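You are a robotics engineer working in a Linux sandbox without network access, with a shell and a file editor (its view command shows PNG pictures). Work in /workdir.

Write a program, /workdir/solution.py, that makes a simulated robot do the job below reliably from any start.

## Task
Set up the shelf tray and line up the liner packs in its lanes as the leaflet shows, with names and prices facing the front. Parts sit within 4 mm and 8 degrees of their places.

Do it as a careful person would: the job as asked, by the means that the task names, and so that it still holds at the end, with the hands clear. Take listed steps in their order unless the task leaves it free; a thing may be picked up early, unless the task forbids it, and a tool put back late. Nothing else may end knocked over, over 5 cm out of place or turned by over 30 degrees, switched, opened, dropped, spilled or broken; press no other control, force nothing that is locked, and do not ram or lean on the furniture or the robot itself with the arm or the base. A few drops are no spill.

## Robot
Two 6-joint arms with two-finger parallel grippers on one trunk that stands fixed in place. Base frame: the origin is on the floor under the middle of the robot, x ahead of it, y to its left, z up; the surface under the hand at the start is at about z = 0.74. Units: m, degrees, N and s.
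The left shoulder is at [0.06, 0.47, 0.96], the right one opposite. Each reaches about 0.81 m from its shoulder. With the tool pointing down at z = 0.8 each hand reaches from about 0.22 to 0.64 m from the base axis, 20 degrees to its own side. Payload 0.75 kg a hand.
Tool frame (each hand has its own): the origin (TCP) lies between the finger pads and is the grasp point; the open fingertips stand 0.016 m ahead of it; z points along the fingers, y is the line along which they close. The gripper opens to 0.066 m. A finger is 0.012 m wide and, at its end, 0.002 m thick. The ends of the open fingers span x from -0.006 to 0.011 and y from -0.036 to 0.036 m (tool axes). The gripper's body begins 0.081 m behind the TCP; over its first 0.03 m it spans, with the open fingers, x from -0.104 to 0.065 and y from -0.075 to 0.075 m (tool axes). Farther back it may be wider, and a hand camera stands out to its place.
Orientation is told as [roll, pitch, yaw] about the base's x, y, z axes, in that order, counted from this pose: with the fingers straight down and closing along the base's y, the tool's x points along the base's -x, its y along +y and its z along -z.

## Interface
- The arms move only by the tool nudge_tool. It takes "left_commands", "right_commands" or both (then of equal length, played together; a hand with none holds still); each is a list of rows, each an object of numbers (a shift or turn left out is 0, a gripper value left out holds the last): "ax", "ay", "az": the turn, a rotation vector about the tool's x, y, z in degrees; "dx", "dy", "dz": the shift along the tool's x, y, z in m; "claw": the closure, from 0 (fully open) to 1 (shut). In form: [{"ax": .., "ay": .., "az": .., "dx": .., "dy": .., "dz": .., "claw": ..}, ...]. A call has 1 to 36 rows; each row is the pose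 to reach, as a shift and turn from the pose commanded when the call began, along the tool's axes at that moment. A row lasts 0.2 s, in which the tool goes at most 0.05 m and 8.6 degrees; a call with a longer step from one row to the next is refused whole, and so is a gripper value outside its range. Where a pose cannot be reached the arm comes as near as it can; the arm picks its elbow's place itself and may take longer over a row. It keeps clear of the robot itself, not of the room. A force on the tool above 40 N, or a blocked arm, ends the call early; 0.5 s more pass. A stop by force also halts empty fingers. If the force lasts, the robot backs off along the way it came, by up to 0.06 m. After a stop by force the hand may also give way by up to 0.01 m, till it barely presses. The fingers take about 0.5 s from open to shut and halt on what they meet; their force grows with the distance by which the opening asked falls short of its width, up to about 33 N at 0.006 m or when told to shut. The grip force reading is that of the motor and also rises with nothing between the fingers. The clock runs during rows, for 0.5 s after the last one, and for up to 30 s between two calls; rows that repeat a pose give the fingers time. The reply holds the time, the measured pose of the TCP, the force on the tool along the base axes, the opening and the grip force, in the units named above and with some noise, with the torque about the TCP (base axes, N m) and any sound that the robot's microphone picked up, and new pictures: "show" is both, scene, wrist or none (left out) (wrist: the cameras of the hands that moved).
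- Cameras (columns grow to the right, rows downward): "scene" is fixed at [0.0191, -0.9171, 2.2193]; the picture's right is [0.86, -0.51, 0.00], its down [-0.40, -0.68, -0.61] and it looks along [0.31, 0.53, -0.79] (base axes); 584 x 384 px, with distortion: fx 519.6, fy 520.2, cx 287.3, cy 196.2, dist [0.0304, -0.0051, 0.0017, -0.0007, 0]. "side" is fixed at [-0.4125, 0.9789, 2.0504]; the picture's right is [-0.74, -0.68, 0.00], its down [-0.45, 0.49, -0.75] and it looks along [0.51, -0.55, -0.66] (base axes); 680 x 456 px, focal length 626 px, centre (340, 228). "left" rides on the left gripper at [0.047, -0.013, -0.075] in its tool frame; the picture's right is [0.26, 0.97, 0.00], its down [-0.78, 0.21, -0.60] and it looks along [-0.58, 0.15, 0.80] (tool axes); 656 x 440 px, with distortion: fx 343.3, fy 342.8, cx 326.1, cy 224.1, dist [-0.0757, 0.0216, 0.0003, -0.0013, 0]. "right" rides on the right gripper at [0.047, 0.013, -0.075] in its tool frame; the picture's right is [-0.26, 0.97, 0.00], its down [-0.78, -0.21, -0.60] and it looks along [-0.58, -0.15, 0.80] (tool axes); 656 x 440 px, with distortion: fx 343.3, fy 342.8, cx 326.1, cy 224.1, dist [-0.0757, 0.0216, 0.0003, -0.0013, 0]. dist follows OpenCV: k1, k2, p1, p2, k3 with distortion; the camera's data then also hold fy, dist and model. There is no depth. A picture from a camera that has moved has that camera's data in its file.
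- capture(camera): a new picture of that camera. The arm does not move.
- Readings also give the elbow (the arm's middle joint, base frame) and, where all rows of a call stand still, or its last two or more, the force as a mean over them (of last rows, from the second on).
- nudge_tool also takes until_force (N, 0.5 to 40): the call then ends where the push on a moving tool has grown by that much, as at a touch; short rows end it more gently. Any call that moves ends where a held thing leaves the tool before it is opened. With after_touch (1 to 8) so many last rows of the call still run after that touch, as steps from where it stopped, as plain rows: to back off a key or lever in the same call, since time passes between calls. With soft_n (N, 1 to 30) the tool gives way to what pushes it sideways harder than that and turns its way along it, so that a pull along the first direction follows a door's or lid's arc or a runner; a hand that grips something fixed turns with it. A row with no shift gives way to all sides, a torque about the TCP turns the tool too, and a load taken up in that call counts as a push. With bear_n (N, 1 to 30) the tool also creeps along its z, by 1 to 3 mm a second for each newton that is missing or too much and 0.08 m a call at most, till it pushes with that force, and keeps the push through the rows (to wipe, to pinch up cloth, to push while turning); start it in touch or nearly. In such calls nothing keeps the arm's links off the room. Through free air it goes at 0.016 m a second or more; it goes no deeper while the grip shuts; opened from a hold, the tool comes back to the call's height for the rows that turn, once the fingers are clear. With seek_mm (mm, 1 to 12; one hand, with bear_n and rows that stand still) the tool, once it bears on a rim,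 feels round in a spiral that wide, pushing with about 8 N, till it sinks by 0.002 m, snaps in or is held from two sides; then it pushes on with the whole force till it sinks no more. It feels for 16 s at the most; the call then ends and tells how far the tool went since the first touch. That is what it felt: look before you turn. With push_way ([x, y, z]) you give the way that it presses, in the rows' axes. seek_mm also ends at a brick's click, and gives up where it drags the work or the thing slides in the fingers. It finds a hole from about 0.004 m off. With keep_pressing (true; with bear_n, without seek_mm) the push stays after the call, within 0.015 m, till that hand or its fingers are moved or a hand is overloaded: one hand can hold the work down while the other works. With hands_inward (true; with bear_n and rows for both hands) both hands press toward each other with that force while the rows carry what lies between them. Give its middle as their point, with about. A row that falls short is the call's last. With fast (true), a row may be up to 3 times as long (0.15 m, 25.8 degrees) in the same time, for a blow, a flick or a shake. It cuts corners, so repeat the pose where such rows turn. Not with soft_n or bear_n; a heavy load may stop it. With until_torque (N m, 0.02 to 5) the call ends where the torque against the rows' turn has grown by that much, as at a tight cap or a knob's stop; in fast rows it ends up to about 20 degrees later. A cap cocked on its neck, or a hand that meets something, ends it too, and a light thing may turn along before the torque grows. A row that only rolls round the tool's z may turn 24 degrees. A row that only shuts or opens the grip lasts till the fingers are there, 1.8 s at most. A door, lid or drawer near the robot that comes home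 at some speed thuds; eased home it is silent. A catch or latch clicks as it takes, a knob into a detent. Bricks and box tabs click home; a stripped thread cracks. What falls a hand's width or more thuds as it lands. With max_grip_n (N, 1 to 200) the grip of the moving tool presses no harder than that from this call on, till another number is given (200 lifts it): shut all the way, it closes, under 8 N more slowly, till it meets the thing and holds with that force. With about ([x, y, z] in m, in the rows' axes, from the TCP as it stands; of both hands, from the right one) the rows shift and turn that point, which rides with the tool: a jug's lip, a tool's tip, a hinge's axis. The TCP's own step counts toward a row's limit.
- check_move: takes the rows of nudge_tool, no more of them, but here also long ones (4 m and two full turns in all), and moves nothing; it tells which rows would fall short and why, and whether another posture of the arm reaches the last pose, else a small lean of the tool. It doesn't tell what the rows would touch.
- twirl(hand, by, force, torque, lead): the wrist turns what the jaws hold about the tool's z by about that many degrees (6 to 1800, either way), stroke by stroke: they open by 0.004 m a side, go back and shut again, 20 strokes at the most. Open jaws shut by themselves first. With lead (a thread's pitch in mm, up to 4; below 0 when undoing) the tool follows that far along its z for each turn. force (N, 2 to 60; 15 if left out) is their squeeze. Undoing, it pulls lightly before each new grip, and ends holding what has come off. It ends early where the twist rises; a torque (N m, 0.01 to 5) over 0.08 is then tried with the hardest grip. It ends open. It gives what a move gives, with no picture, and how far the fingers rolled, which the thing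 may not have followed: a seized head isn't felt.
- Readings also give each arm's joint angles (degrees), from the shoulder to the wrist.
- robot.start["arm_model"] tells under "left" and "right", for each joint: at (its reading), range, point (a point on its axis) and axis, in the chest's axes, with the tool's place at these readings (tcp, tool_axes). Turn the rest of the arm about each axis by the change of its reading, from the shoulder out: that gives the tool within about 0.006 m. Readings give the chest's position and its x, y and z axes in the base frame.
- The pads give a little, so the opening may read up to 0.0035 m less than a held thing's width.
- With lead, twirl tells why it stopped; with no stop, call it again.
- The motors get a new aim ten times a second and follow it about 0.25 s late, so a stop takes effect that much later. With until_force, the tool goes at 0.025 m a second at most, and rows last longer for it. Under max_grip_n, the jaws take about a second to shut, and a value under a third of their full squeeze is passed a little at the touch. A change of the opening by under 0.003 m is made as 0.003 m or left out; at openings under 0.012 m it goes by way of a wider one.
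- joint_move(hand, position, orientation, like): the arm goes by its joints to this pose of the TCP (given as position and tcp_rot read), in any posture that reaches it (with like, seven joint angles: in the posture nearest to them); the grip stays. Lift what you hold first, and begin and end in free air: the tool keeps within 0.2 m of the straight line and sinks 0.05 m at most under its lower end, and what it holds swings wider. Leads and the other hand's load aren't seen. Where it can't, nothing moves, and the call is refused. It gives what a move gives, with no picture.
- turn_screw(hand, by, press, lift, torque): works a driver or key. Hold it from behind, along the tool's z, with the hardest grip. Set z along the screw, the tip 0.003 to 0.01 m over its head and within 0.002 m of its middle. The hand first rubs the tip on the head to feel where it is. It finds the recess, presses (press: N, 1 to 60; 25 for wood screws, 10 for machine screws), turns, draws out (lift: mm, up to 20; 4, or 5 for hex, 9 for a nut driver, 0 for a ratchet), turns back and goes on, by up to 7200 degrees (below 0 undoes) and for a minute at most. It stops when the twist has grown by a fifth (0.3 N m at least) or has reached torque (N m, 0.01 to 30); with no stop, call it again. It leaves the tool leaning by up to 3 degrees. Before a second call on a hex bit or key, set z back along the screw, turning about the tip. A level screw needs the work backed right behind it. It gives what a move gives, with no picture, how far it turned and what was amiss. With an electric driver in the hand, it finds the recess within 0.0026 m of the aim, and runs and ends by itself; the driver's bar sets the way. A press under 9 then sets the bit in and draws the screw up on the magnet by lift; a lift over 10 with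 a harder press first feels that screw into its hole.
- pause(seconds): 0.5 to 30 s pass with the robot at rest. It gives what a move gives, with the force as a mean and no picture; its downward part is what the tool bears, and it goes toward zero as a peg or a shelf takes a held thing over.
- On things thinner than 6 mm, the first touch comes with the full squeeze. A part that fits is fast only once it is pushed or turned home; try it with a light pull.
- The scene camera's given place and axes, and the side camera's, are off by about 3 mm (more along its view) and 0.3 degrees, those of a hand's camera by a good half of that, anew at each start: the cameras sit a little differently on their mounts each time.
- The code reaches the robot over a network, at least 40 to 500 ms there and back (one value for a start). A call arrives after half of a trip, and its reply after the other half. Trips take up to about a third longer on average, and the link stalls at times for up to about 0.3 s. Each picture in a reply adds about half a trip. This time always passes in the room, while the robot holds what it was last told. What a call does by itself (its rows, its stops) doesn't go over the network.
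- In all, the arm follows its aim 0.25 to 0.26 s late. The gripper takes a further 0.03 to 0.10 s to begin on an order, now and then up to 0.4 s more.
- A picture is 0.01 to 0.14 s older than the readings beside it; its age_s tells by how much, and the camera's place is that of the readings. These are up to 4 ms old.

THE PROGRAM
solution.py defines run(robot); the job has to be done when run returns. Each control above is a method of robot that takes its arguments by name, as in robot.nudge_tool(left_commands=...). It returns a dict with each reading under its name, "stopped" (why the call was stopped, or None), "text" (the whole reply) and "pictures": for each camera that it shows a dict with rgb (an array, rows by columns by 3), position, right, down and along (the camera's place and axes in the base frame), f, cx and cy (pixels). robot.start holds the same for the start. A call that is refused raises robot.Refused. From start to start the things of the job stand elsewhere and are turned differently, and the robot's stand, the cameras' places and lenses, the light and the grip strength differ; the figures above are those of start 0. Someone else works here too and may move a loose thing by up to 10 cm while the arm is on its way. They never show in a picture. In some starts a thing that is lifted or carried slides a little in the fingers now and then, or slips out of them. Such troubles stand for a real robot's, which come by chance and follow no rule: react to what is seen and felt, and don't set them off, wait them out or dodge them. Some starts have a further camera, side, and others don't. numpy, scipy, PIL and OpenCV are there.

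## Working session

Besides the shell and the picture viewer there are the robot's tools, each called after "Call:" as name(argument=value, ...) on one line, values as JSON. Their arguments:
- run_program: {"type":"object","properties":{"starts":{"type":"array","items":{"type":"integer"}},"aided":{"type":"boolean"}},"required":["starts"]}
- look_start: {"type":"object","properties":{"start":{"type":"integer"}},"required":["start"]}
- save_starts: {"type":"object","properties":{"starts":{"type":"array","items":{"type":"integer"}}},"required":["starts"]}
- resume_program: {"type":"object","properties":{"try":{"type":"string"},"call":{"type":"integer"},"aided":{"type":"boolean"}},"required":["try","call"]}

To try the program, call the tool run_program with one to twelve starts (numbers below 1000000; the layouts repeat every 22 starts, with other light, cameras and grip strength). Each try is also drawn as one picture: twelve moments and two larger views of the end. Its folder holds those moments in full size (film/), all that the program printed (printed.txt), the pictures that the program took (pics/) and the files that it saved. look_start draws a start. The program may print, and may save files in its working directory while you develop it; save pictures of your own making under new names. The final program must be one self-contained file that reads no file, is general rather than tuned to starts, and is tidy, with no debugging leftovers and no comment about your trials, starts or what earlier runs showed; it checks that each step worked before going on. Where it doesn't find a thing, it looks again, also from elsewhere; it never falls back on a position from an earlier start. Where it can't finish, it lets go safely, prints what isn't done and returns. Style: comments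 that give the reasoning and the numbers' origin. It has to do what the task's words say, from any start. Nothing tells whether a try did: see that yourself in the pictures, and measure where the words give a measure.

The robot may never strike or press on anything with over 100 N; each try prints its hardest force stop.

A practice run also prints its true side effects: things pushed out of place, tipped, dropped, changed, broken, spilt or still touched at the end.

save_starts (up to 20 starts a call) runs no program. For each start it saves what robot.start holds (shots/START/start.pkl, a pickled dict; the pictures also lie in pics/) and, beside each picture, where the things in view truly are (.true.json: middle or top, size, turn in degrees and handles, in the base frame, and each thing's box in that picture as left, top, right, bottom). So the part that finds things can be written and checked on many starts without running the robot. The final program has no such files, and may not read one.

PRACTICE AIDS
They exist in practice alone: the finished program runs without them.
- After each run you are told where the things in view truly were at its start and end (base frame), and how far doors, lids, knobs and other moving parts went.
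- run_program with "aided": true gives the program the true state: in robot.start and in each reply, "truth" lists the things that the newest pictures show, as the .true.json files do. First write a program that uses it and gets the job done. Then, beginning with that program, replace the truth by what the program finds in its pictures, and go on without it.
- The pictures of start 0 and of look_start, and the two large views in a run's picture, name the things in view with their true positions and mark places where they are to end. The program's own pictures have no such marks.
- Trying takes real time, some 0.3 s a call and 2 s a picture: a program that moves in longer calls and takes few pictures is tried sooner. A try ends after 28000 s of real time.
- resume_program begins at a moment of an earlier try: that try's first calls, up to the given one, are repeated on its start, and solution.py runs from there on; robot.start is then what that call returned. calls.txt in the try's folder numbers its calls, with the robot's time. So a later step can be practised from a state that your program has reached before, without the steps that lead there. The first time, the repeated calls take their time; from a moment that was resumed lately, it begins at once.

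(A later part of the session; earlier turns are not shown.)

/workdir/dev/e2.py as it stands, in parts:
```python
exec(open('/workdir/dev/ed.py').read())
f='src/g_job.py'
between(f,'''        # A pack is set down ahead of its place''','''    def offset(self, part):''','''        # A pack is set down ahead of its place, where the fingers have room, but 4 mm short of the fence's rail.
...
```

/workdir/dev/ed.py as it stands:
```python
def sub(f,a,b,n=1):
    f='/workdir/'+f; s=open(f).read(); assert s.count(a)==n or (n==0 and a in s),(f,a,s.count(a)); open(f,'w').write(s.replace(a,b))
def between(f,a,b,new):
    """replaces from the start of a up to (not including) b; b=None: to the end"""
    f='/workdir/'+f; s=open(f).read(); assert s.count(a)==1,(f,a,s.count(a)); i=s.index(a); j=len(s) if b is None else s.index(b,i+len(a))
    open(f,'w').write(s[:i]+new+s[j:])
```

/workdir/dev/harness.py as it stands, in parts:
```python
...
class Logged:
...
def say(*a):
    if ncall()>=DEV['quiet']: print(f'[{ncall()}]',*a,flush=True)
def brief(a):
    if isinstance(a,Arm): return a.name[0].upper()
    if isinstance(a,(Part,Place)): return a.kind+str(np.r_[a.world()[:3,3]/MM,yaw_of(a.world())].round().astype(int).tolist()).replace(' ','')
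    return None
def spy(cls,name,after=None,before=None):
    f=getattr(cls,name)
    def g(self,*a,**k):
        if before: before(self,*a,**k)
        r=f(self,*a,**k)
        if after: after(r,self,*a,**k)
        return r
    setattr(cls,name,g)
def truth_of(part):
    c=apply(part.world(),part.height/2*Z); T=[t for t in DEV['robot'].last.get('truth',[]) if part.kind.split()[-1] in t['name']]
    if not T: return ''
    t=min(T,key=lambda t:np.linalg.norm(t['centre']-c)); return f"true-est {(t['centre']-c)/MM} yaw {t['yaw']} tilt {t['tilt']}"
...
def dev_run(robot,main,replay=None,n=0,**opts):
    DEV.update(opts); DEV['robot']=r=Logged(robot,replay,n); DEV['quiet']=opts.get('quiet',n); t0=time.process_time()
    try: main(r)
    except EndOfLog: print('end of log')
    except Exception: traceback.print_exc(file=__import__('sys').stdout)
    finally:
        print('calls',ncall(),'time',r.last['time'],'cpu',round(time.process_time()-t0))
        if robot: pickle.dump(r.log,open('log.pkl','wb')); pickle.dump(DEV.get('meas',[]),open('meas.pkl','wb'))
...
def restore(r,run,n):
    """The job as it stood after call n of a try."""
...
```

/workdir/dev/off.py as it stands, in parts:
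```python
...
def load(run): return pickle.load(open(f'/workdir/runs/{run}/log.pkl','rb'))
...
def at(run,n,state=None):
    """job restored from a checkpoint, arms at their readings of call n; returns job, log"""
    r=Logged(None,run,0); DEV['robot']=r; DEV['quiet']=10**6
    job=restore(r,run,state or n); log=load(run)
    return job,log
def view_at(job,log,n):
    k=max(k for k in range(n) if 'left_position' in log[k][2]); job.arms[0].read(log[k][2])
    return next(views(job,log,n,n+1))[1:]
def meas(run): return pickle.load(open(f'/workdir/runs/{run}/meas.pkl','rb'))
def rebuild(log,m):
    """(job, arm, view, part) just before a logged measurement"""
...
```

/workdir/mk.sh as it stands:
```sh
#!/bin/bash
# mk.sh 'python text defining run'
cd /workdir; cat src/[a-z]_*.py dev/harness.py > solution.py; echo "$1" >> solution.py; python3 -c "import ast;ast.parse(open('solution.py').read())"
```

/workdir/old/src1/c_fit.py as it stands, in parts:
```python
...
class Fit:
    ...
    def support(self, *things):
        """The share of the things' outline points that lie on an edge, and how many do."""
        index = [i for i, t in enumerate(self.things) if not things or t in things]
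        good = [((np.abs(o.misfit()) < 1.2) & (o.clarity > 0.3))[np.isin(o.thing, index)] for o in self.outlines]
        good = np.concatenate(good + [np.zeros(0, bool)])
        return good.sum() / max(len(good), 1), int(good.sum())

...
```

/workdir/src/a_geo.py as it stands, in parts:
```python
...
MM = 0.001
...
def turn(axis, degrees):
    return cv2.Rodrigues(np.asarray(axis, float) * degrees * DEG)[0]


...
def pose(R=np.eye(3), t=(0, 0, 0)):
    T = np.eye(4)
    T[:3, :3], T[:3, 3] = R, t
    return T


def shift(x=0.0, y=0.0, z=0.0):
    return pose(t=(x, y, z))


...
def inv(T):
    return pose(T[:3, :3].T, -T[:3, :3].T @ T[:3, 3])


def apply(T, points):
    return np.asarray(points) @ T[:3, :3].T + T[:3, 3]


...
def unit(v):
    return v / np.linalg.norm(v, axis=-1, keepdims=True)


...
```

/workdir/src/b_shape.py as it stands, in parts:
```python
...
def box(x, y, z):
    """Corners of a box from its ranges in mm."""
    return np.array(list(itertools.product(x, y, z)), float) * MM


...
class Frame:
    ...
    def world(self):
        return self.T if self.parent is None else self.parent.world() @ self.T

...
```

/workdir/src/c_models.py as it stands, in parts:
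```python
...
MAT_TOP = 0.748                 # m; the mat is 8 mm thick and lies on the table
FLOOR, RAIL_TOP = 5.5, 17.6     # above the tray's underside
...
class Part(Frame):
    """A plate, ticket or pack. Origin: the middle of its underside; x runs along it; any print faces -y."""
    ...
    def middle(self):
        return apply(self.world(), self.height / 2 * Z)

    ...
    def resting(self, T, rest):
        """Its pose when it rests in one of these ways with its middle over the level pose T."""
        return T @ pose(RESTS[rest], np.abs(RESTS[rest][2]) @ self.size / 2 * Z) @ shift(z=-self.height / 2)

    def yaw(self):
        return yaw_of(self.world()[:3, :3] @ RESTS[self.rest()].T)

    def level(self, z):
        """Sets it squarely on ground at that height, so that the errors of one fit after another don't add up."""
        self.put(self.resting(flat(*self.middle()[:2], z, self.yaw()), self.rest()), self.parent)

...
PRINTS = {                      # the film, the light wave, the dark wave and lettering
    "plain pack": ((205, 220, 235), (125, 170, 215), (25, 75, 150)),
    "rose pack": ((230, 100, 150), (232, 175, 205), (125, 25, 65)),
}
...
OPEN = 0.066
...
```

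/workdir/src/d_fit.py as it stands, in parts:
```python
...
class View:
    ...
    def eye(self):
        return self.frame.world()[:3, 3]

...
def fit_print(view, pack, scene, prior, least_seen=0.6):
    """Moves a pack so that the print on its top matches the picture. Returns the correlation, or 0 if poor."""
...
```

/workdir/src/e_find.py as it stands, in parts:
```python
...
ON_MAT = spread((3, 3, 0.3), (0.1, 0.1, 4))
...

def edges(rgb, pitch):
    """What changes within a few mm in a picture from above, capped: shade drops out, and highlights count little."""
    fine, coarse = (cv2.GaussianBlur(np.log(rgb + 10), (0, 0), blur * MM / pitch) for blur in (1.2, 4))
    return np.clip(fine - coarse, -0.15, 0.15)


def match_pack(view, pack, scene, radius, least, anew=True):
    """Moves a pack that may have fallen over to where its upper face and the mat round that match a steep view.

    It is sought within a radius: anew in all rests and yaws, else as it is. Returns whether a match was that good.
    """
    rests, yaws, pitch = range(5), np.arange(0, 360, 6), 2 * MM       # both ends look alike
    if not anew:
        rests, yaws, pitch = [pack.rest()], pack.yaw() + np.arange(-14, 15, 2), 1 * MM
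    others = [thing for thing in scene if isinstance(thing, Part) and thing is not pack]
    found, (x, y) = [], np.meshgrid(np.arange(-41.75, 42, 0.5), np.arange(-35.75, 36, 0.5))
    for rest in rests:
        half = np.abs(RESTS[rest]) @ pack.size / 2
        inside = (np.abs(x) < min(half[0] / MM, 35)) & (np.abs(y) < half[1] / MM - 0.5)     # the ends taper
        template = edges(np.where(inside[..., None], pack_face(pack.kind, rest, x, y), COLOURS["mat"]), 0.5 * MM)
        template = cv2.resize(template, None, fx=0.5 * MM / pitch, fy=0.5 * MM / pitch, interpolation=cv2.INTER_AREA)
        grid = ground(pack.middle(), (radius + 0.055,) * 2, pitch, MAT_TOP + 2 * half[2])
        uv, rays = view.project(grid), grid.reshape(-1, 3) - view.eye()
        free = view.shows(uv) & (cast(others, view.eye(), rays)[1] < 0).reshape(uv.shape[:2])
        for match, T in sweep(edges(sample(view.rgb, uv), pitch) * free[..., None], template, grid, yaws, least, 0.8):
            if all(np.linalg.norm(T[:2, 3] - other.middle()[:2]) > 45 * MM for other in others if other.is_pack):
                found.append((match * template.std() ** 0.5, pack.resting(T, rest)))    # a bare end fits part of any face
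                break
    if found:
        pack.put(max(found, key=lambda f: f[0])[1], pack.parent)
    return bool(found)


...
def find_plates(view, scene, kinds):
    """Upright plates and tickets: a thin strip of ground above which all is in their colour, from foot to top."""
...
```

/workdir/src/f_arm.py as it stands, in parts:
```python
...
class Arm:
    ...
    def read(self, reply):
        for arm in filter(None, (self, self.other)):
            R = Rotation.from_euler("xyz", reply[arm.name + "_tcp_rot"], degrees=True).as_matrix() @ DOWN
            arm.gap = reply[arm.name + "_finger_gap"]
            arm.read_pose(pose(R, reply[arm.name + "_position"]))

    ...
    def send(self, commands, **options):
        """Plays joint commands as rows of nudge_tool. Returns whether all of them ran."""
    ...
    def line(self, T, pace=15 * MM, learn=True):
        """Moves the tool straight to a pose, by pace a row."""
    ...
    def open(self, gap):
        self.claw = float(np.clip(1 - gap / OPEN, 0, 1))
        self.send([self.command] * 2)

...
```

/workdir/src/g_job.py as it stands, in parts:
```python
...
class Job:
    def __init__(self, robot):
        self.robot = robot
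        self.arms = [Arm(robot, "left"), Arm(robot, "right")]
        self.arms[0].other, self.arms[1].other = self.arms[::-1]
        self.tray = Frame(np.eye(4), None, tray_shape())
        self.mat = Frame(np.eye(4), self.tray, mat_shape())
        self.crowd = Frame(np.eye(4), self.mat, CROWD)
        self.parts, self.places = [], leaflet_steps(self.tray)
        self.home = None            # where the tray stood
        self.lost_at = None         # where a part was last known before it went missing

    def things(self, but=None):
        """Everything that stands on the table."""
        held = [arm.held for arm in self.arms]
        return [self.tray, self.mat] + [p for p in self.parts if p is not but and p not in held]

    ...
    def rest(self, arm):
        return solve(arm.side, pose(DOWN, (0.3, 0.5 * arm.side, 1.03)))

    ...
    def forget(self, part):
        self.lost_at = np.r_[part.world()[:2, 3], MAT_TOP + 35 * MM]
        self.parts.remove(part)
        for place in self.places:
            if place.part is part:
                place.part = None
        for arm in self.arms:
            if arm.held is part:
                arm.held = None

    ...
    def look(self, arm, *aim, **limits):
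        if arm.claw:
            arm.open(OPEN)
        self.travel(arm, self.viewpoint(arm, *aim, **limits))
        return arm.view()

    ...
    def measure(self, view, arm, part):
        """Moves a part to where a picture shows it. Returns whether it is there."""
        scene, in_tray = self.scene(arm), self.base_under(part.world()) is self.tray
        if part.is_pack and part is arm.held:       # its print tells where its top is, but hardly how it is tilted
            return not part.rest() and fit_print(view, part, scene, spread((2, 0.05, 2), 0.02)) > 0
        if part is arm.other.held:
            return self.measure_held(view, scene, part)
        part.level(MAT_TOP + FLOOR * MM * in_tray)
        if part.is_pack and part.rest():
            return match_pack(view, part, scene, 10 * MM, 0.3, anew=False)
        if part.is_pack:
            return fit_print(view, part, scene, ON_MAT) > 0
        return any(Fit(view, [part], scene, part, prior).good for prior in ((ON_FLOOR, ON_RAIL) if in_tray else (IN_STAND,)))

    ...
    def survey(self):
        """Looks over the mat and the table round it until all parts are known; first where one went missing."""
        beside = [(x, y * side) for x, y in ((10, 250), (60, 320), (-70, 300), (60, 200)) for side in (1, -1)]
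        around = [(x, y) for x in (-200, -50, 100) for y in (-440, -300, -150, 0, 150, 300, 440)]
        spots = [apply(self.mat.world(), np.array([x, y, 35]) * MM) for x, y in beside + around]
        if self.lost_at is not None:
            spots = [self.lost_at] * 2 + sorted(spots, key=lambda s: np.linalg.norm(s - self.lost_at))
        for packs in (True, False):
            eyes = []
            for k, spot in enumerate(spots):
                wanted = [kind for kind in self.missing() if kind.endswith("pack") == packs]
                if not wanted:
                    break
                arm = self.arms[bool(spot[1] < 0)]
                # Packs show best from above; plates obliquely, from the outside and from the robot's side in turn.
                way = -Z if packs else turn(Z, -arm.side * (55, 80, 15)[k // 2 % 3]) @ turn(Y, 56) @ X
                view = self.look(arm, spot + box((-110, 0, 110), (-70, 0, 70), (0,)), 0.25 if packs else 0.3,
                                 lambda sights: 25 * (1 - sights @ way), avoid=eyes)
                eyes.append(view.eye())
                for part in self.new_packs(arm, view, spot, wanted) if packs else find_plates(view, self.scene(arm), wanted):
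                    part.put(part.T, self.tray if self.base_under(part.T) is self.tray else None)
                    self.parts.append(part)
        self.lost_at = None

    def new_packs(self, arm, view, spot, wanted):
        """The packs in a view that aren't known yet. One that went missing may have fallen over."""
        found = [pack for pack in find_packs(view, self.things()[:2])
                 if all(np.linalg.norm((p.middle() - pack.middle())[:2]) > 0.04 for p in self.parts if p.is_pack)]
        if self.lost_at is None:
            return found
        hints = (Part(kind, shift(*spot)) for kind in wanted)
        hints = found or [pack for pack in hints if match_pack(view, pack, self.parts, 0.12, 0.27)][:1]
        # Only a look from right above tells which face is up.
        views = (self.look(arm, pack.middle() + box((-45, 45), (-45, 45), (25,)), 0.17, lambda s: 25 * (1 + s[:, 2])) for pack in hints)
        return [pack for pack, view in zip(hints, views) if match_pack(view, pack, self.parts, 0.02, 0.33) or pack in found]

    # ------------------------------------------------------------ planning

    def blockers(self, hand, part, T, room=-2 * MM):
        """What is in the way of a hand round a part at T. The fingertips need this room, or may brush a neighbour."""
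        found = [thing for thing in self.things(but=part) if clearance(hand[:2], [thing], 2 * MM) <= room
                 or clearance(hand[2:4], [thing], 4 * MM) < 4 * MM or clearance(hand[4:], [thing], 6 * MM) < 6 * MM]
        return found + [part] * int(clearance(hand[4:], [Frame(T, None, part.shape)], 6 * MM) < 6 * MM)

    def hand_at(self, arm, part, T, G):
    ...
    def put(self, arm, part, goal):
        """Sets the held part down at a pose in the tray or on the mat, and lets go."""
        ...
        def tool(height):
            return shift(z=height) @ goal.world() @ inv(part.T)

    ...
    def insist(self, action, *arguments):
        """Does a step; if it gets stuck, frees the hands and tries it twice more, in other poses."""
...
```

```bash
cd /workdir; cat dev/ed.py; cat dev/harness.py; cat dev/off.py
```

```text
def sub(f,a,b,n=1):
    f='/workdir/'+f; s=open(f).read(); assert s.count(a)==n or (n==0 and a in s),(f,a,s.count(a)); open(f,'w').write(s.replace(a,b))
def between(f,a,b,new):
    """replaces from the start of a up to (not including) b; b=None: to the end"""
    f='/workdir/'+f; s=open(f).read(); assert s.count(a)==1,(f,a,s.count(a)); i=s.index(a); j=len(s) if b is None else s.index(b,i+len(a))
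    open(f,'w').write(s[:i]+new+s[j:])


# ================================================================ dev harness
import pickle, time, os, glob, traceback
np.set_printoptions(precision=1, suppress=True, linewidth=200)
def mmdeg(x): return np.r_[np.asarray(x)[:3]/MM,np.asarray(x)[3:]/DEG]
class EndOfLog(BaseException): pass
class Logged:
    """Wraps the robot: replays the first calls from a log, records the rest."""
    def __init__(s, robot, replay=None, n=0):
        s.robot=robot; s.log=[]; s.old=[]; s.Refused=robot.Refused if robot else type('Refused',(Exception,),{})
        if replay:
            d=pickle.load(open(f'/workdir/runs/{replay}/log.pkl','rb')); s.start=s.thaw(d[0][2]); s.old=d[1:n+1]; s.log=[d[0]]
        else:
            s.start=robot.start; s.log=[('start',{},s.freeze(robot.start))]
        s.last=s.start
    def freeze(s,r):
        return dict(r,text=r.get('text','')[-700:] if r.get('stopped') or 'sound' in r.get('text','') else '',pictures={k:dict(p,rgb=cv2.imencode('.png',np.asarray(p['rgb']))[1]) for k,p in r.get('pictures',{}).items()})
    def thaw(s,r): return dict(r,pictures={k:dict(p,rgb=cv2.imdecode(p['rgb'],1)) for k,p in r['pictures'].items()})
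    def __getattr__(s,name):
        def call(**kw):
            k=len(s.log)-1
            if k<len(s.old):
                n0,kw0,r=s.old[k]
                if n0!=name or set(kw0)!=set(kw) or any(len(kw0[a])!=len(kw[a]) for a in kw if a.endswith('commands')): print('REPLAY DIVERGES at',k+1,n0,name); raise EndOfLog
                s.log.append(s.old[k]); r=s.thaw(r); s.last=dict(s.last,**r); return r
            if s.robot is None: raise EndOfLog
            r=getattr(s.robot,name)(**kw); s.log.append((name,kw,s.freeze(r))); s.last=dict(s.last,**r)
            if r.get('stopped'): print(f'  !! call {k+1} stopped:',r['stopped'])
            for line in r['text'].split('\n'):
                if 'sound' in line or 'short' in line or 'reach' in line: print(f'  !! call {k+1}:',line[:200])
            return r
        return call
DEV=dict(robot=None,quiet=0,draw=None)
def main(r): real_run(r)
real_run=globals().get('run')
def ncall(): return len(DEV['robot'].log)-1
def say(*a):
    if ncall()>=DEV['quiet']: print(f'[{ncall()}]',*a,flush=True)
def brief(a):
    if isinstance(a,Arm): return a.name[0].upper()
    if isinstance(a,(Part,Place)): return a.kind+str(np.r_[a.world()[:3,3]/MM,yaw_of(a.world())].round().astype(int).tolist()).replace(' ','')
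    return None
def spy(cls,name,after=None,before=None):
    f=getattr(cls,name)
    def g(self,*a,**k):
        if before: before(self,*a,**k)
        r=f(self,*a,**k)
        if after: after(r,self,*a,**k)
        return r
    setattr(cls,name,g)
def truth_of(part):
    c=apply(part.world(),part.height/2*Z); T=[t for t in DEV['robot'].last.get('truth',[]) if part.kind.split()[-1] in t['name']]
    if not T: return ''
    t=min(T,key=lambda t:np.linalg.norm(t['centre']-c)); return f"true-est {(t['centre']-c)/MM} yaw {t['yaw']} tilt {t['tilt']}"
def fit_done(r,self,view,things,scene,frame,prior,least=.6):
    what=things[0].kind if isinstance(things[0],Part) else 'tray' if len(things)==1 else 'fingers'
    say(f'    fit {what} {"ok" if self.good else "BAD"} {self.share:.2f} n={self.count} moved',mmdeg(self.moved),'sd',mmdeg(np.sqrt(np.diag(self.covariance)))) if DEV.get('fits') or (not self.good and DEV.get('bad')) else None
    if DEV['draw'] and ncall()>=DEV['quiet']: DEV['draw'](view,self,what)
spy(Fit,'__init__',fit_done)
spy(Job,'locate_tray',lambda r,s: say('tray at',s.tray.T[:2,3]/MM,yaw_of(s.tray.T)))
spy(Job,'calibrate',lambda r,s,a: say('calibrated',a.name,a.errors[:6],a.errors[6:9]/MM,'mount',mmdeg(difference(camera_mount(a.side),a.mount))))
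spy(Job,'survey',lambda r,s,*a,**k: say('survey ->',len(s.parts),'missing',s.missing()))
spy(Job,'drag_tray',lambda r,s,goal,*a,**k: say('tray off goal by',mmdeg(difference(goal,s.tray.T))))
spy(Job,'measure',lambda r,s,v,arm,p: say('   measure',arm.name[0],r,brief(p),'held' if p.parent in[a.tool for a in s.arms] else '',truth_of(p)) if DEV.get('more') or not r else None)
def grip_text(G): return f'tip {apply(G,TIP)/MM} tilt {np.degrees(np.arctan2(G[0,2],-G[2,2])):.0f} lean {np.degrees(np.arcsin(G[2,1])):.0f} cam {G[2,0]:.1f}'
spy(Job,'grasp',before=lambda s,arm,p,G: say('grasp',brief(arm),brief(p),grip_text(G)),after=lambda r,s,arm,p,G: say('  picked',r,'gap',round(arm.gap/MM,1)) if DEV.get('more') or not r else None)
spy(Job,'put',before=lambda s,arm,p,g: say(' put at',(inv(s.tray.T)@g)[:3,3]/MM,grip_text(inv(p.T))))
spy(Job,'release',lambda r,s,arm,p,T: say('  released',brief(p),truth_of(p) if p in s.parts else 'LOST'))
def fill_done(r,s,pl):
    if ncall()>DEV.get('fill0',0): say('DONE',pl.kind,mmdeg(pl.offset(pl.part)),truth_rel(pl),'t',DEV['robot'].last['time'])
spy(Job,'fill',fill_done,lambda s,pl: DEV.update(fill0=ncall()))
spy(Arm,'line',lambda r,s,T,*a,**k: say('      line',s.name[0],'z %.0f'%((apply(T,TIP)[2]-MAT_TOP)/MM),'miss',s.miss(T,TIP)/MM,rotvec(s.tool.T[:3,:3]@T[:3,:3].T)/DEG,'F',DEV['robot'].last[s.name+'_force']) if DEV.get('lines') else None)
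def dev_run(robot,main,replay=None,n=0,**opts):
    DEV.update(opts); DEV['robot']=r=Logged(robot,replay,n); DEV['quiet']=opts.get('quiet',n); t0=time.process_time()
    try: main(r)
    except EndOfLog: print('end of log')
    except Exception: traceback.print_exc(file=__import__('sys').stdout)
    finally:
        print('calls',ncall(),'time',r.last['time'],'cpu',round(time.process_time()-t0))
        if robot: pickle.dump(r.log,open('log.pkl','wb')); pickle.dump(DEV.get('meas',[]),open('meas.pkl','wb'))
def save_cal(job): pickle.dump([(a.errors,a.doubt,a.mount) for a in job.arms]+[job.home],open('cal.pkl','wb'))
def save_fit(view,fit,what):
    im=(255*(np.clip(view.rgb[...,::-1],0,255)/255.)**0.7).astype('uint8').copy(); o=fit.outline
    T=fit.frame.T; fit.frame.T=fit.start@step(fit.moved)
    if len(o.thing):
        m=o.misfit() if hasattr(o,'edge') and len(o.edge)==len(o.thing) else None
        for i,p in enumerate(view.project(o.points())):
            c=(0,255,255) if m is None else ((0,255,0) if abs(m[i])<1.2 and o.clarity[i]>0.3 else (0,0,255))
            cv2.circle(im,tuple(np.round(p*16).astype(int)),14,c,-1,cv2.LINE_AA,4)
    fit.frame.T=T; cv2.putText(im,f'{what} {fit.share:.2f} {fit.count}',(5,40),0,.7,(0,255,255),2)
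    DEV['nfit']=DEV.get('nfit',0)+1; os.makedirs('fits',exist_ok=True); cv2.imwrite(f'fits/{ncall():04d}_{DEV["nfit"]:03d}_{what.replace(" ","")}.jpg',im)
ARM_STATE='slip errors doubt mount bias drag claw command command_known q gap'.split()
def checkpoint(job):
    if any(a.held for a in job.arms): return
    d=dict(arms=[{k:getattr(a,k) for k in ARM_STATE} for a in job.arms],tray=job.tray.T,mat=job.mat.world(),home=job.home,
           parts=[(p.kind,p.world(),p.parent is job.tray,p.shape is SHAPES[p.kind,True]) for p in job.parts],
           places=[job.parts.index(p.part) if p.part else None for p in job.places])
    os.makedirs('states',exist_ok=True); pickle.dump(d,open(f'states/{ncall()}.pkl','wb'))
def restore(r,run,n):
    """The job as it stood after call n of a try."""
    job=Job(r); d=pickle.load(open(f'/workdir/runs/{run}/states/{n}.pkl','rb'))
    r.log=pickle.load(open(f'/workdir/runs/{run}/log.pkl','rb'))[:n+1]
    for a,s in zip(job.arms,d['arms']): a.__dict__.update(s); a.tool.T=a.pose_at(a.q)
    job.tray.T,job.home=d['tray'],d['home']; job.mat.put(d['mat'])
    for kind,T,inside,standing in d['parts']:
        p=Part(kind,T,standing); p.put(T,job.tray if inside else None); job.parts.append(p)
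    for p,k in zip(job.places,d['places']): p.part=None if k is None else job.parts[k]
    return job
spy(Job,'prepare',lambda r,s: save_cal(s))
def inspected(r,s,places):
    for pl in places:
        if pl.part: say('INSPECT',pl.kind,pl.filled(),mmdeg(pl.offset(pl.part)),truth_rel(pl))
spy(Job,'inspect',inspected)
spy(Job,'free_hands',before=lambda s: say('FREE HANDS after',repr(__import__('sys').exc_info()[1])))
spy(Job,'forget',before=lambda s,p: say('FORGET',brief(p),'held' if p in[a.held for a in s.arms] else ''))
def truth_rel(pl):
    # the true offset of the nearest thing of that kind from the place, in the tray's frame, from the newest pictures
    seen={};tray=None
    for n,kw,r in DEV['robot'].log[::-1]:
        if not r.get('pictures') or not r.get('truth'): continue
        tray=tray or next((t for t in r['truth'] if 'tray' in t['name']),None)
        if not tray: continue
        T=flat(*tray['centre'][:2],MAT_TOP,tray['yaw']+90)@pl.T; c=apply(T,KINDS[pl.kind][2]*MM/2*Z)
        for t in r['truth']:
            if pl.kind.split()[-1] in t['name'] and np.linalg.norm(t['centre']-c)<.02: return f"TRUE {(T[:3,:3].T@(t['centre']-c))/MM} yaw {t['yaw']} tilt {t['tilt']}"
    return ''
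for _n in ('fill','pull_tray','push_tray','prepare','inspect'): spy(Job,_n,lambda r,s,*a: checkpoint(s))
def snapshot(job):
    tag=lambda p: 'tray' if p.parent is job.tray else None if p.parent is None else [a.tool for a in job.arms].index(p.parent)
    return dict(arms=[{k:getattr(a,k) for k in ('errors','mount','q','gap')} for a in job.arms],tray=job.tray.T,mat=job.mat.world(),home=job.home,
                parts=[(p.kind,p.T,tag(p),p.shape is SHAPES[p.kind,True]) for p in job.parts],places=[job.parts.index(p.part) if p.part in job.parts else None for p in job.places])
def m0(s,v,arm,p=None): DEV.setdefault('meas',[]).append(dict(call=ncall(),arm=s.arms.index(arm),part=s.parts.index(p) if p in s.parts else None,before=snapshot(s),by=__import__('sys')._getframe(2).f_code.co_name))
def m1(r,s,v,arm,p=None): DEV['meas'][-1].update(ok=bool(r),tray=s.tray.T,T=p.world() if p else None)
spy(Job,'measure',m1,m0); spy(Job,'see_tray',m1,m0)
# offline helper: exec src + harness
exec(open('/workdir/dev/vz.py').read())
exec(open('/workdir/dev/harness.py').read())
def load(run): return pickle.load(open(f'/workdir/runs/{run}/log.pkl','rb'))
def thaw(r): return Logged.thaw(None,r)
def calibrated(run):
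    """A job after locate_tray and calibration, replayed."""
    r=Logged(None,run,10**6); DEV['robot']=r; DEV['quiet']=10**6
    job=Job(r); c=pickle.load(open('/workdir/dev/cal009.pkl' if run=='009_start0' else f'/workdir/runs/{run}/cal.pkl','rb'))
    job.tray.T=job.home=c[2]; job.mat.put(job.tray.T@shift(2*MM))
    for a,x in zip(job.arms,c): a.errors,a.doubt,a.mount=x
    return job,r
def views(job,log,a,b):
    for k in range(a,min(b,len(log))):
        n,kw,r=log[k]
        for arm in job.arms:
            if arm.name+'_position' in r: arm.read(r)
        if n=='capture' and kw['camera'] in('left','right'):
            arm=job.arms[kw['camera']=='right']; p=thaw(r)['pictures'][arm.name]
            arm.read_pose(shift(*-arm.camera_shift)@camera_pose(p)@inv(camera_mount(arm.side)))
            yield k,arm,arm.view(p)
def true_plates(job):
    T=job.home
    L=[('divider',38,-160,0),('divider',38,-210,0),('divider',38,-260,0),('back plate',38,-313.5,0),('fence',38,-370,0),('rose ticket',-132,-200,-90),('plain ticket',-132,-310,-90)]
    return [Part(k,T@flat(x*MM,y*MM,0,a)) for k,x,y,a in L]
def commands(log):
    """(k, side, command rows in joints, q before, q after, reply)"""
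    at={};q={}
    def rd(r,h,s): return solve(s,pose(Rotation.from_euler("xyz", r[h + "_tcp_rot"], degrees=True).as_matrix() @ DOWN,r[h+'_position']))
    for k,(n,kw,r) in enumerate(log):
        for h,s in (('left',1),('right',-1)):
            if h+'_position' not in r: continue
            new=rd(r,h,s)
            if n=='joint_move' and kw['hand']==h:
                at[h]=pose(Rotation.from_euler("xyz", kw['orientation'], degrees=True).as_matrix() @ DOWN,kw['position'])
            if n=='nudge_tool' and h+'_commands' in kw:
                Ts=[at[h]@step(np.array([row.get(c,0) for c in ("dx", "dy", "dz", "ax", "ay", "az")])*(1,1,1,DEG,DEG,DEG)) for row in kw[h+'_commands']]
                yield k,s,np.array([solve(s,at[h])]+[solve(s,T) for T in Ts]),q[h],new,r
                at[h]=Ts[-1] if not r['stopped'] else chain(s,new)[2]
            q[h]=new
def jac(s,q):
    T=chain(s,q)[2];J=[]
    for e in np.eye(6):
        U=chain(s,q+1e-4*e)[2];J.append(np.r_[U[:3,3]-T[:3,3],rotvec(U[:3,:3]@T[:3,:3].T)]/(1e-4*DEG))
    return np.array(J).T
def plot(x,y,c=None,title='',W=400,H=300):
    im=np.full((H,W,3),255,'uint8');x=np.asarray(x,float);y=np.asarray(y,float)
    if not len(x): return im
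    lo=np.array([x.min(),y.min()]);hi=np.array([x.max(),y.max()])+1e-9
    P=lambda a,b:(int(30+(a-lo[0])/(hi[0]-lo[0])*(W-40)),int(H-20-(b-lo[1])/(hi[1]-lo[1])*(H-45)))
    cv2.line(im,P(lo[0],0),P(hi[0],0),(200,200,200));cv2.line(im,P(0,lo[1]),P(0,hi[1]),(200,200,200))
    pal=[(255,0,0),(0,0,255),(0,160,0),(0,160,255),(200,0,200),(0,0,0)]
    for i in range(len(x)): cv2.circle(im,P(x[i],y[i]),2,pal[int(c[i])%6 if c is not None else 0],-1)
    cv2.putText(im,f'x {lo[0]:.2f}..{hi[0]:.2f}  y {lo[1]:.2f}..{hi[1]:.2f}',(30,H-4),0,.45,(0,0,0));cv2.putText(im,title,(60,14),0,.5,(0,0,0))
    return im
def torques(s,q,r):
    h='left' if s>0 else 'right'; J=jac(s,q); T=chain(s,q)[2]
    Jw=J[:3]+np.cross(J[3:].T,-HAND*T[:3,2]).T
    return np.r_[(Jw.T@r[h+'_force'])[:3],(J[3:].T@r[h+'_torque'])[3:]]
def at(run,n,state=None):
    """job restored from a checkpoint, arms at their readings of call n; returns job, log"""
    r=Logged(None,run,0); DEV['robot']=r; DEV['quiet']=10**6
    job=restore(r,run,state or n); log=load(run)
    return job,log
def view_at(job,log,n):
    k=max(k for k in range(n) if 'left_position' in log[k][2]); job.arms[0].read(log[k][2])
    return next(views(job,log,n,n+1))[1:]
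def meas(run): return pickle.load(open(f'/workdir/runs/{run}/meas.pkl','rb'))
def rebuild(log,m):
    """(job, arm, view, part) just before a logged measurement"""
    r=Logged.__new__(Logged); r.robot=None; r.log=log[:m['call']+1]; r.old=[]; r.Refused=Exception; r.start=r.last=thaw(log[0][2]); DEV['robot']=r; DEV['quiet']=10**6
    job=Job(r); d=m['before']
    for a,s in zip(job.arms,d['arms']): a.__dict__.update(s); a.tool.T=a.pose_at(a.q)
    job.tray.T,job.home=d['tray'],d['home']; job.mat.put(d['mat'])
    for kind,T,tag,standing in d['parts']:
        p=Part(kind,T,standing); p.parent=job.tray if tag=='tray' else None if tag is None else job.arms[tag].tool; job.parts.append(p)
        if tag in (0,1): job.arms[tag].held=p
    for p,k in zip(job.places,d['places']): p.part=None if k is None else job.parts[k]
    arm=job.arms[m['arm']]; k=max(k for k in range(m['call']+1) if log[k][0]=='capture' and log[k][1]['camera']==arm.name)
    job.truth=log[k][2]['truth']
    return job,arm,arm.view(thaw(log[k][2])['pictures'][arm.name]),None if m['part'] is None else job.parts[m['part']]
def true_of(job,part):
    c=apply(part.world(),part.height/2*Z); T=[t for t in job.truth if part.kind.split()[-1] in t['name']]
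    return min(T,key=lambda t:np.linalg.norm(t['centre']-c)) if T else None
def true_tray(job): return next((t for t in job.truth if 'tray' in t['name']),None)
```

```bash
cd /workdir; cat dev/t63.py; ls runs | tail -20; cat runs/024_start3/printed.txt | cut -c1-220 | tail -60
```

```text
# false hints: views with all parts known; true ones: the pack taken out
exec(open('/workdir/dev/off.py').read())
np.set_printoptions(precision=0)
W=float(os.environ["W"]);sw=sweep;best=[]
def score(v,kind,parts,spot,radius):
    for least in(.6,.55,.5,.45,.42,.4,.38,.36,.33,.3):
        pass
    global sweep
    rec=[]
    def sweep(*a):
        f=sw(*a); f=[x for x in f if all(np.linalg.norm(x[1][:2,3]-o.middle()[:2])>.045 for o in parts if o.is_pack)]; rec.append(f[0][0]*(a[1].std()/.06)**W if f else 0); return f
    Q=Part(kind,shift(*spot));ok=match_pack(v,Q,parts,radius,.15);return np.array(rec,float)*100,Q
run='023_start3';log=load(run);S=pickle.load(open(f'/workdir/runs/{run}/shots.pkl','rb'))
for i,(n,kind,rest,T,cam,snap) in enumerate(S):
    if i%8>1: continue
    job,arm,v,_=rebuild(log,dict(call=n,before=snap,arm=0,part=None))
    P=min(job.parts,key=lambda p:np.linalg.norm(p.world()-T))
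    print(n,rest,[(k[:4],score(v,k,job.parts,P.middle(),.12)[0]) for k in PRINTS],'other kind',score(v,[k for k in PRINTS if k!=kind][0],[p for p in job.parts if p is not P],P.middle(),.03)[0])
job,log=at('020_start11',267)
P=min([p for p in job.parts if p.is_pack],key=lambda p:np.linalg.norm(p.middle()[:2]-(.448,.221)));job.parts=[p for p in job.parts if not(p.kind=='plain pack' and abs(p.middle()[1]-.22)<.03 and p.middle()[0]<.6)]
for n in(281,283,285,287,289,291):
    arm,v=view_at(job,log,n);s,Q=score(v,'plain pack',job.parts,P.middle(),.12);print(n,s,Q.rest(),Q.middle()/MM,[(t['centre'],t['tilt']) for t in log[n][2]['truth'] if t['tilt']>20])
log=load(run)
for i,(n,kind,rest,T,cam,snap) in enumerate(S):
    job,arm,v,_=rebuild(log,dict(call=n,before=snap,arm=0,part=None))
    P=min(job.parts,key=lambda p:np.linalg.norm(p.world()-T));s,Q=score(v,kind,[p for p in job.parts if p is not P],P.middle(),.02)
    print(n,kind[:4],rest,Q.rest(),s,end='\n' if i%2 else '   |  ')
013_start0
014_start0
015_start0
016_start0
017_start0
018_start0
019_start0
020_start1
020_start11
020_start2
020_start3
021_start2
022_start1
022_start2
022_start3
022_start4
022_start5
022_start6
023_start3
024_start3
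[281] grasp L plain pack[446,273,749,-93] tip [ 0.  0. 39.] tilt 24 lean -0 cam 0.4
[295] DROPPED 0 -30
[295] FORGET plain pack[433,275,834,-94] held
[299] new packs []
[303] new packs [('plain pack[342,291,774,72]', 1, 'true-est [-3.  -3.  -4.5] yaw -108.0 tilt 180')]
[303] survey -> 15 missing []
[303] grasp L plain pack[553,273,749,-90] tip [ 0.  0. 39.] tilt 24 lean -0 cam 0.4
[313]  put at [85.  44.2  5.5] tip [-0.4 -0.  37.9] tilt 24 lean -0 cam 0.4
[329]   released plain pack[515,48,753,-90] true-est [ 0.4 -4.1  1. ] yaw -90.0 tilt 0
[329] grasp L plain pack[515,48,753,-90] tip [ 0.  0. 50.] tilt 30 lean -0 cam 0.5
[344]   released plain pack[526,48,753,-89] true-est [-0.  -4.1  1.2] yaw -90.0 tilt 0
[344] DONE plain pack [-0.   0.4 -0.8 -0.  -0.1  0.5] TRUE [ 0.2 -1.   1. ] yaw -90.0 tilt 0 t 922.9
[344] grasp L plain pack[659,379,748,-86] tip [ 0.   0.  32.4] tilt 0 lean 15 cam 0.0
[358] DROPPED 0 30
[358] FORGET plain pack[676,381,834,-86] held
[360] new packs []
[362] new packs []
[366] new packs []
[368] new packs []
[370] new packs []
[372] new packs []
[376] new packs []
[380] new packs [('plain pack[364,282,748,-108]', 0, 'true-est [-52.7  15.1  -8. ] yaw -108.0 tilt 180')]
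[380] survey -> 15 missing []
[380] grasp L plain pack[659,168,747,-85] tip [ 0.   0.  32.4] tilt 24 lean -14 cam 0.4
[391]  put at [25.8 44.2  5.5] tip [-0.2 -0.  34.1] tilt 24 lean -11 cam 0.4
[406]   released plain pack[456,47,753,-89] true-est [ 0.7 -3.6  1.1] yaw -88.0 tilt 0
[406] grasp L plain pack[456,47,753,-89] tip [ 0.  0. 50.] tilt 12 lean -0 cam 0.2
[422]   released plain pack[468,48,753,-89] true-est [ 0.3 -4.1  1.3] yaw -89.0 tilt 0
[422] DONE plain pack [ 0.1  1.  -0.7 -0.  -0.2  0.5] TRUE [0.2 0.2 1. ] yaw -89.0 tilt 0 t 1133.0
[422] FREE HANDS after Stuck('the plain pack is out of reach')
[422] FREE HANDS after Stuck('the plain pack is out of reach')
[422] FREE HANDS after Stuck('the plain pack is out of reach')
Traceback (most recent call last):
  File "solution.py", line 1924, in dev_run
    try: main(r)
         ~~~~^^^
  File "solution.py", line 1998, in main
    job.insist(job.fill,place)
    ~~~~~~~~~~^^^^^^^^^^^^^^^^
  File "solution.py", line 1781, in insist
    raise trouble
  File "solution.py", line 1777, in insist
    return action(*arguments)
  File "solution.py", line 1896, in g
    r=f(self,*a,**k)
  File "solution.py", line 1896, in g
    r=f(self,*a,**k)
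  File "solution.py", line 1796, in fill
    self.carry(*self.next_leg(place))
                ~~~~~~~~~~~~~^^^^^^^
  File "solution.py", line 1536, in next_leg
    raise Stuck(f"the {place.kind} is out of reach")
<run_path>.Stuck: the plain pack is out of reach
calls 422 time 1133.0 cpu 65
```

```bash
cd /workdir; cat > /tmp/e.py <<'EOF'
exec(open('/workdir/dev/ed.py').read())
sub('src/e_find.py','''def edges(rgb, pitch):''','''def support(scene, point):
    """The height and the colour of the tray's floor, the mat or the table, whichever is under a point."""
    tray, mat = (np.abs(apply(inv(thing.world()), point)[:2]) for thing in scene[:2])
    if (tray < (0.146, 0.102)).all():
        return MAT_TOP + FLOOR * MM, "white"
    return (MAT_TOP, "mat") if (mat < (0.17, 0.43)).all() else (MAT_TOP - 8 * MM, "table")


def edges(rgb, pitch):''')
sub('src/e_find.py','''to where its upper face and the mat round that match a steep view.''','''to where its upper face and the ground round that match a steep view.''')
sub('src/e_find.py','''    found, (x, y) = [], np.meshgrid(np.arange(-41.75, 42, 0.5), np.arange(-35.75, 36, 0.5))
''','''    found, (x, y) = [], np.meshgrid(np.arange(-41.75, 42, 0.5), np.arange(-35.75, 36, 0.5))
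    z, behind = support(scene, pack.middle())
''')
sub('src/e_find.py','''COLOURS["mat"]), 0.5 * MM)''','''COLOURS[behind]), 0.5 * MM)''')
sub('src/e_find.py','''pitch, MAT_TOP + 2 * half[2])''','''pitch, z + 2 * half[2])''')
sub('src/e_find.py','''pack.resting(T, rest)))    # a bare end fits part of any face''','''pack.resting(shift(z=z - MAT_TOP) @ T, rest)))    # a bare end fits part of any face''')
sub('src/g_job.py','''        part.level(MAT_TOP + FLOOR * MM * in_tray)
''','''        part.level(support(scene, part.middle())[0])
''')
between('src/g_job.py','''        hints = (Part(kind, shift(*spot)) for kind in wanted)''','''    # ------------------------------------------------------------ planning''','''        hints = (Part(kind, shift(*spot)) for kind in wanted)
        hints = found or [pack for pack in hints if match_pack(view, pack, self.things(), 0.12, 0.27)][:1]
        packs = []
        for pack in hints:      # only a look from right above tells which face is up
            view = self.look(arm, pack.middle() + box((-45, 45), (-45, 45), (25,)), 0.17, lambda s: 25 * (1 + s[:, 2]))
            scene = self.things() + packs
            if match_pack(view, pack, scene, 0.02, 0.33) or pack in found and fit_print(view, pack, scene, ON_MAT, 0.9):
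                packs.append(pack)
        return packs

''')
EOF
python3 /tmp/e.py; cat dev/vz.py | head -30; cat > dev/t64.py <<'EOF'
exec(open('/workdir/dev/off.py').read())
np.set_printoptions(precision=0)
sw=sweep
def score(v,kind,scene,spot,radius):
    global sweep
    rec=[]
    def sweep(*a):
        f=sw(*a); rec.append(f[0][0] if f else 0);rec.append(rec[-1]*(a[1].std()/.06)**.5); return f
    Q=Part(kind,shift(*spot));ok=match_pack(v,Q,scene,radius,.15);sweep=sw;return np.array(rec,float).reshape(-1,2).T*100,Q
job,log=at('022_start3',281);log=load('024_start3')
P=min([p for p in job.parts if p.is_pack],key=lambda p:np.linalg.norm(p.middle()[:2]-(.446,.273)));job.parts.remove(P)
for n in(297,299,301,303,378,380):
    arm,v=view_at(job,log,n)
    for spot,rad in(((.433,.275,.78),.12),((.311,.297,.78),.02)):
        s,Q=score(v,'plain pack',job.things(),spot,rad);print(n,s[0],s[1],Q.rest(),Q.middle()/MM,round(Q.yaw()),[(t['centre'],t['tilt'],t['yaw']) for t in log[n][2]['truth'] if t['tilt']>20])
EOF
python3 dev/t64.py
```

```text
import sys,pickle,time,glob,json,os
sys.path[:0]=['/workdir','/workdir/dev']
from mont import mont
for _f in sorted(glob.glob('/workdir/src/[a-z]_*.py')): exec(compile(open(_f).read(),_f,'exec'),globals())
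np.set_printoptions(precision=2,suppress=True,linewidth=220)
def draw(view,outl=None,s=1,extra=(),wire=()):
    im=cv2.resize((255*(np.clip(view.rgb[...,::-1],0,255)/255.)**0.7).astype('uint8'),None,fx=s,fy=s,interpolation=cv2.INTER_CUBIC)
    im[cv2.resize((~view.free).astype('uint8'),None,fx=s,fy=s,interpolation=cv2.INTER_NEAREST)>0,0]=120
    for o in (outl if isinstance(outl,list) else [outl]):
      if o is not None and len(o.thing):
        m=o.misfit() if hasattr(o,'edge') else None
        for i,p in enumerate(view.project(o.points())):
            c=(0,255,255) if m is None else ((0,255,0) if abs(m[i])<1.2 and o.clarity[i]>0.3 else (0,0,255))
            cv2.circle(im,tuple(np.round((p*s+(s-1)/2)*16).astype(int)),14,c,-1,cv2.LINE_AA,4)
    for P in list(extra)+[apply(t.world(),t.shape.samples) for t in wire]:
        for p in view.project(P):
            if abs(p).max()<2000: cv2.circle(im,tuple(np.round((p*s+(s-1)/2)*16).astype(int)),14,(0,255,255),-1,cv2.LINE_AA,4)
    return im
def mmdeg(x): return np.r_[np.asarray(x)[:3]/MM,np.asarray(x)[3:]/DEG]
297 [26. 27. 26. 30. 39.] [31. 32. 32. 34. 41.] 4 [375. 129. 784.] 180 [([0.311, 0.297, 0.769], 180, -108.0)]
297 [26. 22. 19. 24. 25.] [30. 26. 23. 26. 25.] 0 [336. 298. 770.] 72 [([0.311, 0.297, 0.769], 180, -108.0)]
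299 [26. 25. 24. 27. 27.] [30. 30. 29. 30. 28.] 0 [325. 272. 778.] -108 [([0.311, 0.297, 0.769], 180, -108.0)]
299 [26. 27. 21. 29. 29.] [30. 31. 25. 31. 29.] 1 [325. 279. 765.] 72 [([0.311, 0.297, 0.769], 180, -108.0)]
301 [39. 45. 38. 51. 40.] [46. 54. 46. 57. 42.] 3 [313. 299. 778.] -108 [([0.311, 0.297, 0.769], 180, -108.0)]
301 [34. 44. 32. 60. 42.] [39. 52. 38. 64. 41.] 3 [309. 301. 770.] -108 [([0.311, 0.297, 0.769], 180, -108.0)]
303 [37. 46. 34. 47. 33.] [43. 55. 41. 53. 35.] 1 [305. 302. 774.] -108 [([0.311, 0.297, 0.769], 180, -108.0)]
303 [34. 45. 27. 62. 36.] [39. 53. 32. 66. 36.] 3 [309. 301. 770.] -108 [([0.311, 0.297, 0.769], 180, -108.0)]
378 [31. 31. 32. 41. 33.] [37. 37. 39. 47. 34.] 3 [316. 296. 778.] -108 [([0.895, 0.411, 0.765], 92, -94.0), ([0.311, 0.297, 0.769], 180, -108.0)]
378 [31. 32. 31. 41. 36.] [35. 37. 37. 44. 36.] 3 [309. 301. 770.] -108 [([0.895, 0.411, 0.765], 92, -94.0), ([0.311, 0.297, 0.769], 180, -108.0)]
380 [34. 40. 37. 39. 38.] [40. 48. 45. 44. 40.] 1 [305. 302. 774.] -108 [([0.895, 0.411, 0.765], 92, -94.0), ([0.311, 0.297, 0.769], 180, -108.0)]
380 [31. 41. 31. 55. 32.] [36. 48. 37. 59. 32.] 3 [309. 301. 770.] -108 [([0.895, 0.411, 0.765], 92, -94.0), ([0.311, 0.297, 0.769], 180, -108.0)]
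```

```bash
cd /workdir; cat > dev/t65.py <<'EOF'
exec(open('/workdir/dev/off.py').read())
np.set_printoptions(precision=0)
sw=sweep
def score(v,kind,scene,spot,radius):
    global sweep
    rec=[]
    def sweep(*a):
        f=sw(*a);g=[x for x in f if all(np.linalg.norm(x[1][:2,3]-o.middle()[:2])>.045 for o in scene[2:] if o.is_pack)]; rec.append(g[0][0] if g else 0); return f
    Q=Part(kind,shift(*spot));ok=match_pack(v,Q,scene,radius,.15);sweep=sw;return np.array(rec,float)*100,Q
run='023_start3';log=load(run);S=pickle.load(open(f'/workdir/runs/{run}/shots.pkl','rb'))
for i,(n,kind,rest,T,cam,snap) in enumerate(S):
    job,arm,v,_=rebuild(log,dict(call=n,before=snap,arm=0,part=None))
    P=min(job.parts,key=lambda p:np.linalg.norm(p.world()-T));s,Q=score(v,kind,job.things(but=P),P.middle(),.02)
    print(n,kind[:4],rest,Q.rest(),s,'%.2f'%unit(v.eye()-P.middle())[2],end='\n' if i%2 else '   |  ')
print('false')
run='022_start3';log=load(run);M=meas(run)
for m in [m for m in M if m['part'] is not None and m['call']>270][::12]:
    job,arm,v,P=rebuild(log,m)
    if not P.is_pack or arm.held: continue
    spot=np.r_[v.eye()[:2],.78]
    print(m['call'],[(k[:4],)+(lambda s,Q:(s,Q.middle()[:2]/MM))(*score(v,k,job.things(),spot,.12)) for k in PRINTS])
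EOF
python3 dev/t65.py
```

```text
308 plai 4 4 [24. 28. 29. 35. 51.] 0.99   |  310 plai 4 3 [21. 22. 23. 27. 29.] 0.84
334 plai 1 1 [38. 55. 33. 45. 41.] 1.00   |  336 plai 1 1 [28. 33. 27. 29. 32.] 0.84
363 plai 5 4 [22. 24. 25. 33. 50.] 1.00   |  365 plai 5 4 [27. 26. 30. 34. 50.] 0.84
387 plai 2 2 [25. 36. 59. 31. 60.] 1.00   |  389 plai 2 2 [27. 29. 42. 39. 44.] 0.84
412 plai 4 4 [25. 25. 27. 32. 49.] 1.00   |  414 plai 4 4 [28. 20. 32. 28. 50.] 0.85
438 plai 3 3 [37. 52. 32. 66. 42.] 1.00   |  440 plai 3 3 [27. 45. 32. 49. 43.] 0.84
463 plai 5 4 [24. 27. 31. 32. 57.] 1.00   |  465 plai 5 4 [27. 25. 25. 27. 31.] 0.84
498 plai 0 0 [51. 33. 26. 33. 36.] 0.99   |  500 plai 0 0 [44. 43. 27. 32. 30.] 0.84
523 rose 4 4 [26. 26. 26. 21. 38.] 0.99   |  525 rose 4 0 [28. 21. 16. 16. 22.] 0.84
549 rose 1 1 [33. 48. 26. 25. 32.] 1.00   |  551 rose 1 1 [28. 32. 25. 16. 21.] 0.84
578 rose 5 4 [17. 20. 21. 21. 43.] 0.99   |  580 rose 5 0 [28. 21. 22. 18. 21.] 0.84
604 rose 2 2 [26. 29. 54. 18. 39.] 1.00   |  606 rose 2 2 [27. 23. 31. 21. 22.] 0.84
631 rose 4 4 [18. 20. 22. 20. 41.] 0.99   |  633 rose 4 0 [28. 22. 23. 16. 28.] 0.84
680 rose 3 3 [30. 39. 24. 53. 30.] 0.99   |  682 rose 3 3 [25. 26. 22. 41. 25.] 0.84
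705 rose 5 4 [19. 22. 26. 17. 46.] 1.00   |  707 rose 5 0 [29. 22. 18. 18. 25.] 0.84
757 rose 0 0 [49. 37. 27. 17. 23.] 0.99   |  759 rose 0 0 [34. 27. 27. 21. 26.] 0.84
false
343 [('plai', array([25., 22., 24., 30., 34.]), array([315., -15.])), ('rose', array([23., 21.,  0., 16., 20.]), array([339.,  47.]))]
407 [('plai', array([23., 21., 21., 27., 29.]), array([744., 150.])), ('rose', array([25., 22., 20., 18., 18.]), array([743., 156.]))]
552 [('plai', array([25., 25., 24., 31., 28.]), array([382.,  92.])), ('rose', array([31., 29., 20., 20., 21.]), array([384.,  98.]))]
623 [('plai', array([21., 19., 21., 24., 25.]), array([390., 100.])), ('rose', array([25., 23., 18., 21., 17.]), array([390., 106.]))]
690 [('plai', array([37., 29., 26., 40., 38.]), array([187.,  34.])), ('rose', array([32., 24., 18., 16., 18.]), array([187.,  24.]))]
```

```bash
cd /workdir; cat > /tmp/e.py <<'EOF'
exec(open('/workdir/dev/ed.py').read())
f='src/g_job.py'
sub(f,'''        self.lost_at = None         # where a part was last known before it went missing
''','''        self.lost_at = None         # where a part was last known before it went missing
        self.searched = False       # whether it has been looked for since
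''')
sub(f,'''        self.lost_at = np.r_[part.world()[:2, 3], MAT_TOP + 35 * MM]
''','''        self.lost_at, self.searched = np.r_[part.world()[:2, 3], MAT_TOP + 35 * MM], False
''')
sub(f,'''        for packs in (True, False):
            eyes = []
''','''        # Things on the table match a pack's face by up to 0.4 and a pack's bare end by as little, so the first
        # round for packs takes only what is sure.
        for packs, least in ((True, 0.45), (True, 0.33), (False, None)):
            eyes = []
''')
sub(f,'''                for part in self.new_packs(arm, view, spot, wanted) if packs else find_plates(view, self.scene(arm), wanted):
''','''                found = self.new_packs(arm, view, spot, wanted, least) if packs else find_plates(view, self.scene(arm), wanted)
                for part in found:
''')
sub(f,'''                    self.parts.append(part)
        self.lost_at = None
''','''                    self.parts.append(part)
        self.searched = True
''')
sub(f,'''def new_packs(self, arm, view, spot, wanted):''','''def new_packs(self, arm, view, spot, wanted, least):''')
sub(f,'''scene, 0.02, 0.33) or''','''scene, 0.02, least) or''')
sub(f,'''            if self.lost_at is not None:
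                self.survey()
            if place''','''            if not self.searched:
                self.survey()
            if place''')
sub('dev/harness.py','''    job.tray.T,job.home=d['tray'],d['home']; job.mat.put(d['mat'])
    for kind,T,inside''','''    job.tray.T,job.home=d['tray'],d['home']; job.mat.put(d['mat']); job.searched=True
    for kind,T,inside''')
EOF
python3 /tmp/e.py; cat > /tmp/m.py <<'EOF'
def main(r):
    job=restore(r,"022_start3",281)
    L=job.arms[0]; rng=np.random.default_rng(5)
    put0=Job.put; todo=[]
    def dropper(s,arm,part,goal):
        if todo and not part.rest():
            ax,a,z=todo.pop(); c=part.middle(); T=shift(z=-z)@shift(*c)@pose(turn(part.world()[:3,ax],a))@shift(*-c)@arm.tool.T
            try: arm.line(T)
            except Stuck: say('cannot tilt')
            arm.open(OPEN); arm.send([arm.command]*4); say('DROPPED',ax,a); s.forget(part); return
        return put0(s,arm,part,goal)
    Job.put=dropper
    for place,drop in zip(job.places[4:12],[(0,-18,0),(0,-22,.02),(1,35,.01),(0,20,0.01),(0,-25,0.02),(0,25,.02),(1,-40,0),None]):
        if drop: todo.append(drop)
        job.insist(job.fill,place)
spy(Job,'new_packs',lambda r,s,*a: say('new packs',[(brief(p),p.rest(),truth_of(p)) for p in r]))
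def run(robot): dev_run(robot,main,replay="022_start3",n=0,bad=1)
EOF
./mk.sh "$(cat /tmp/m.py)"
```

```text
(no output)
```

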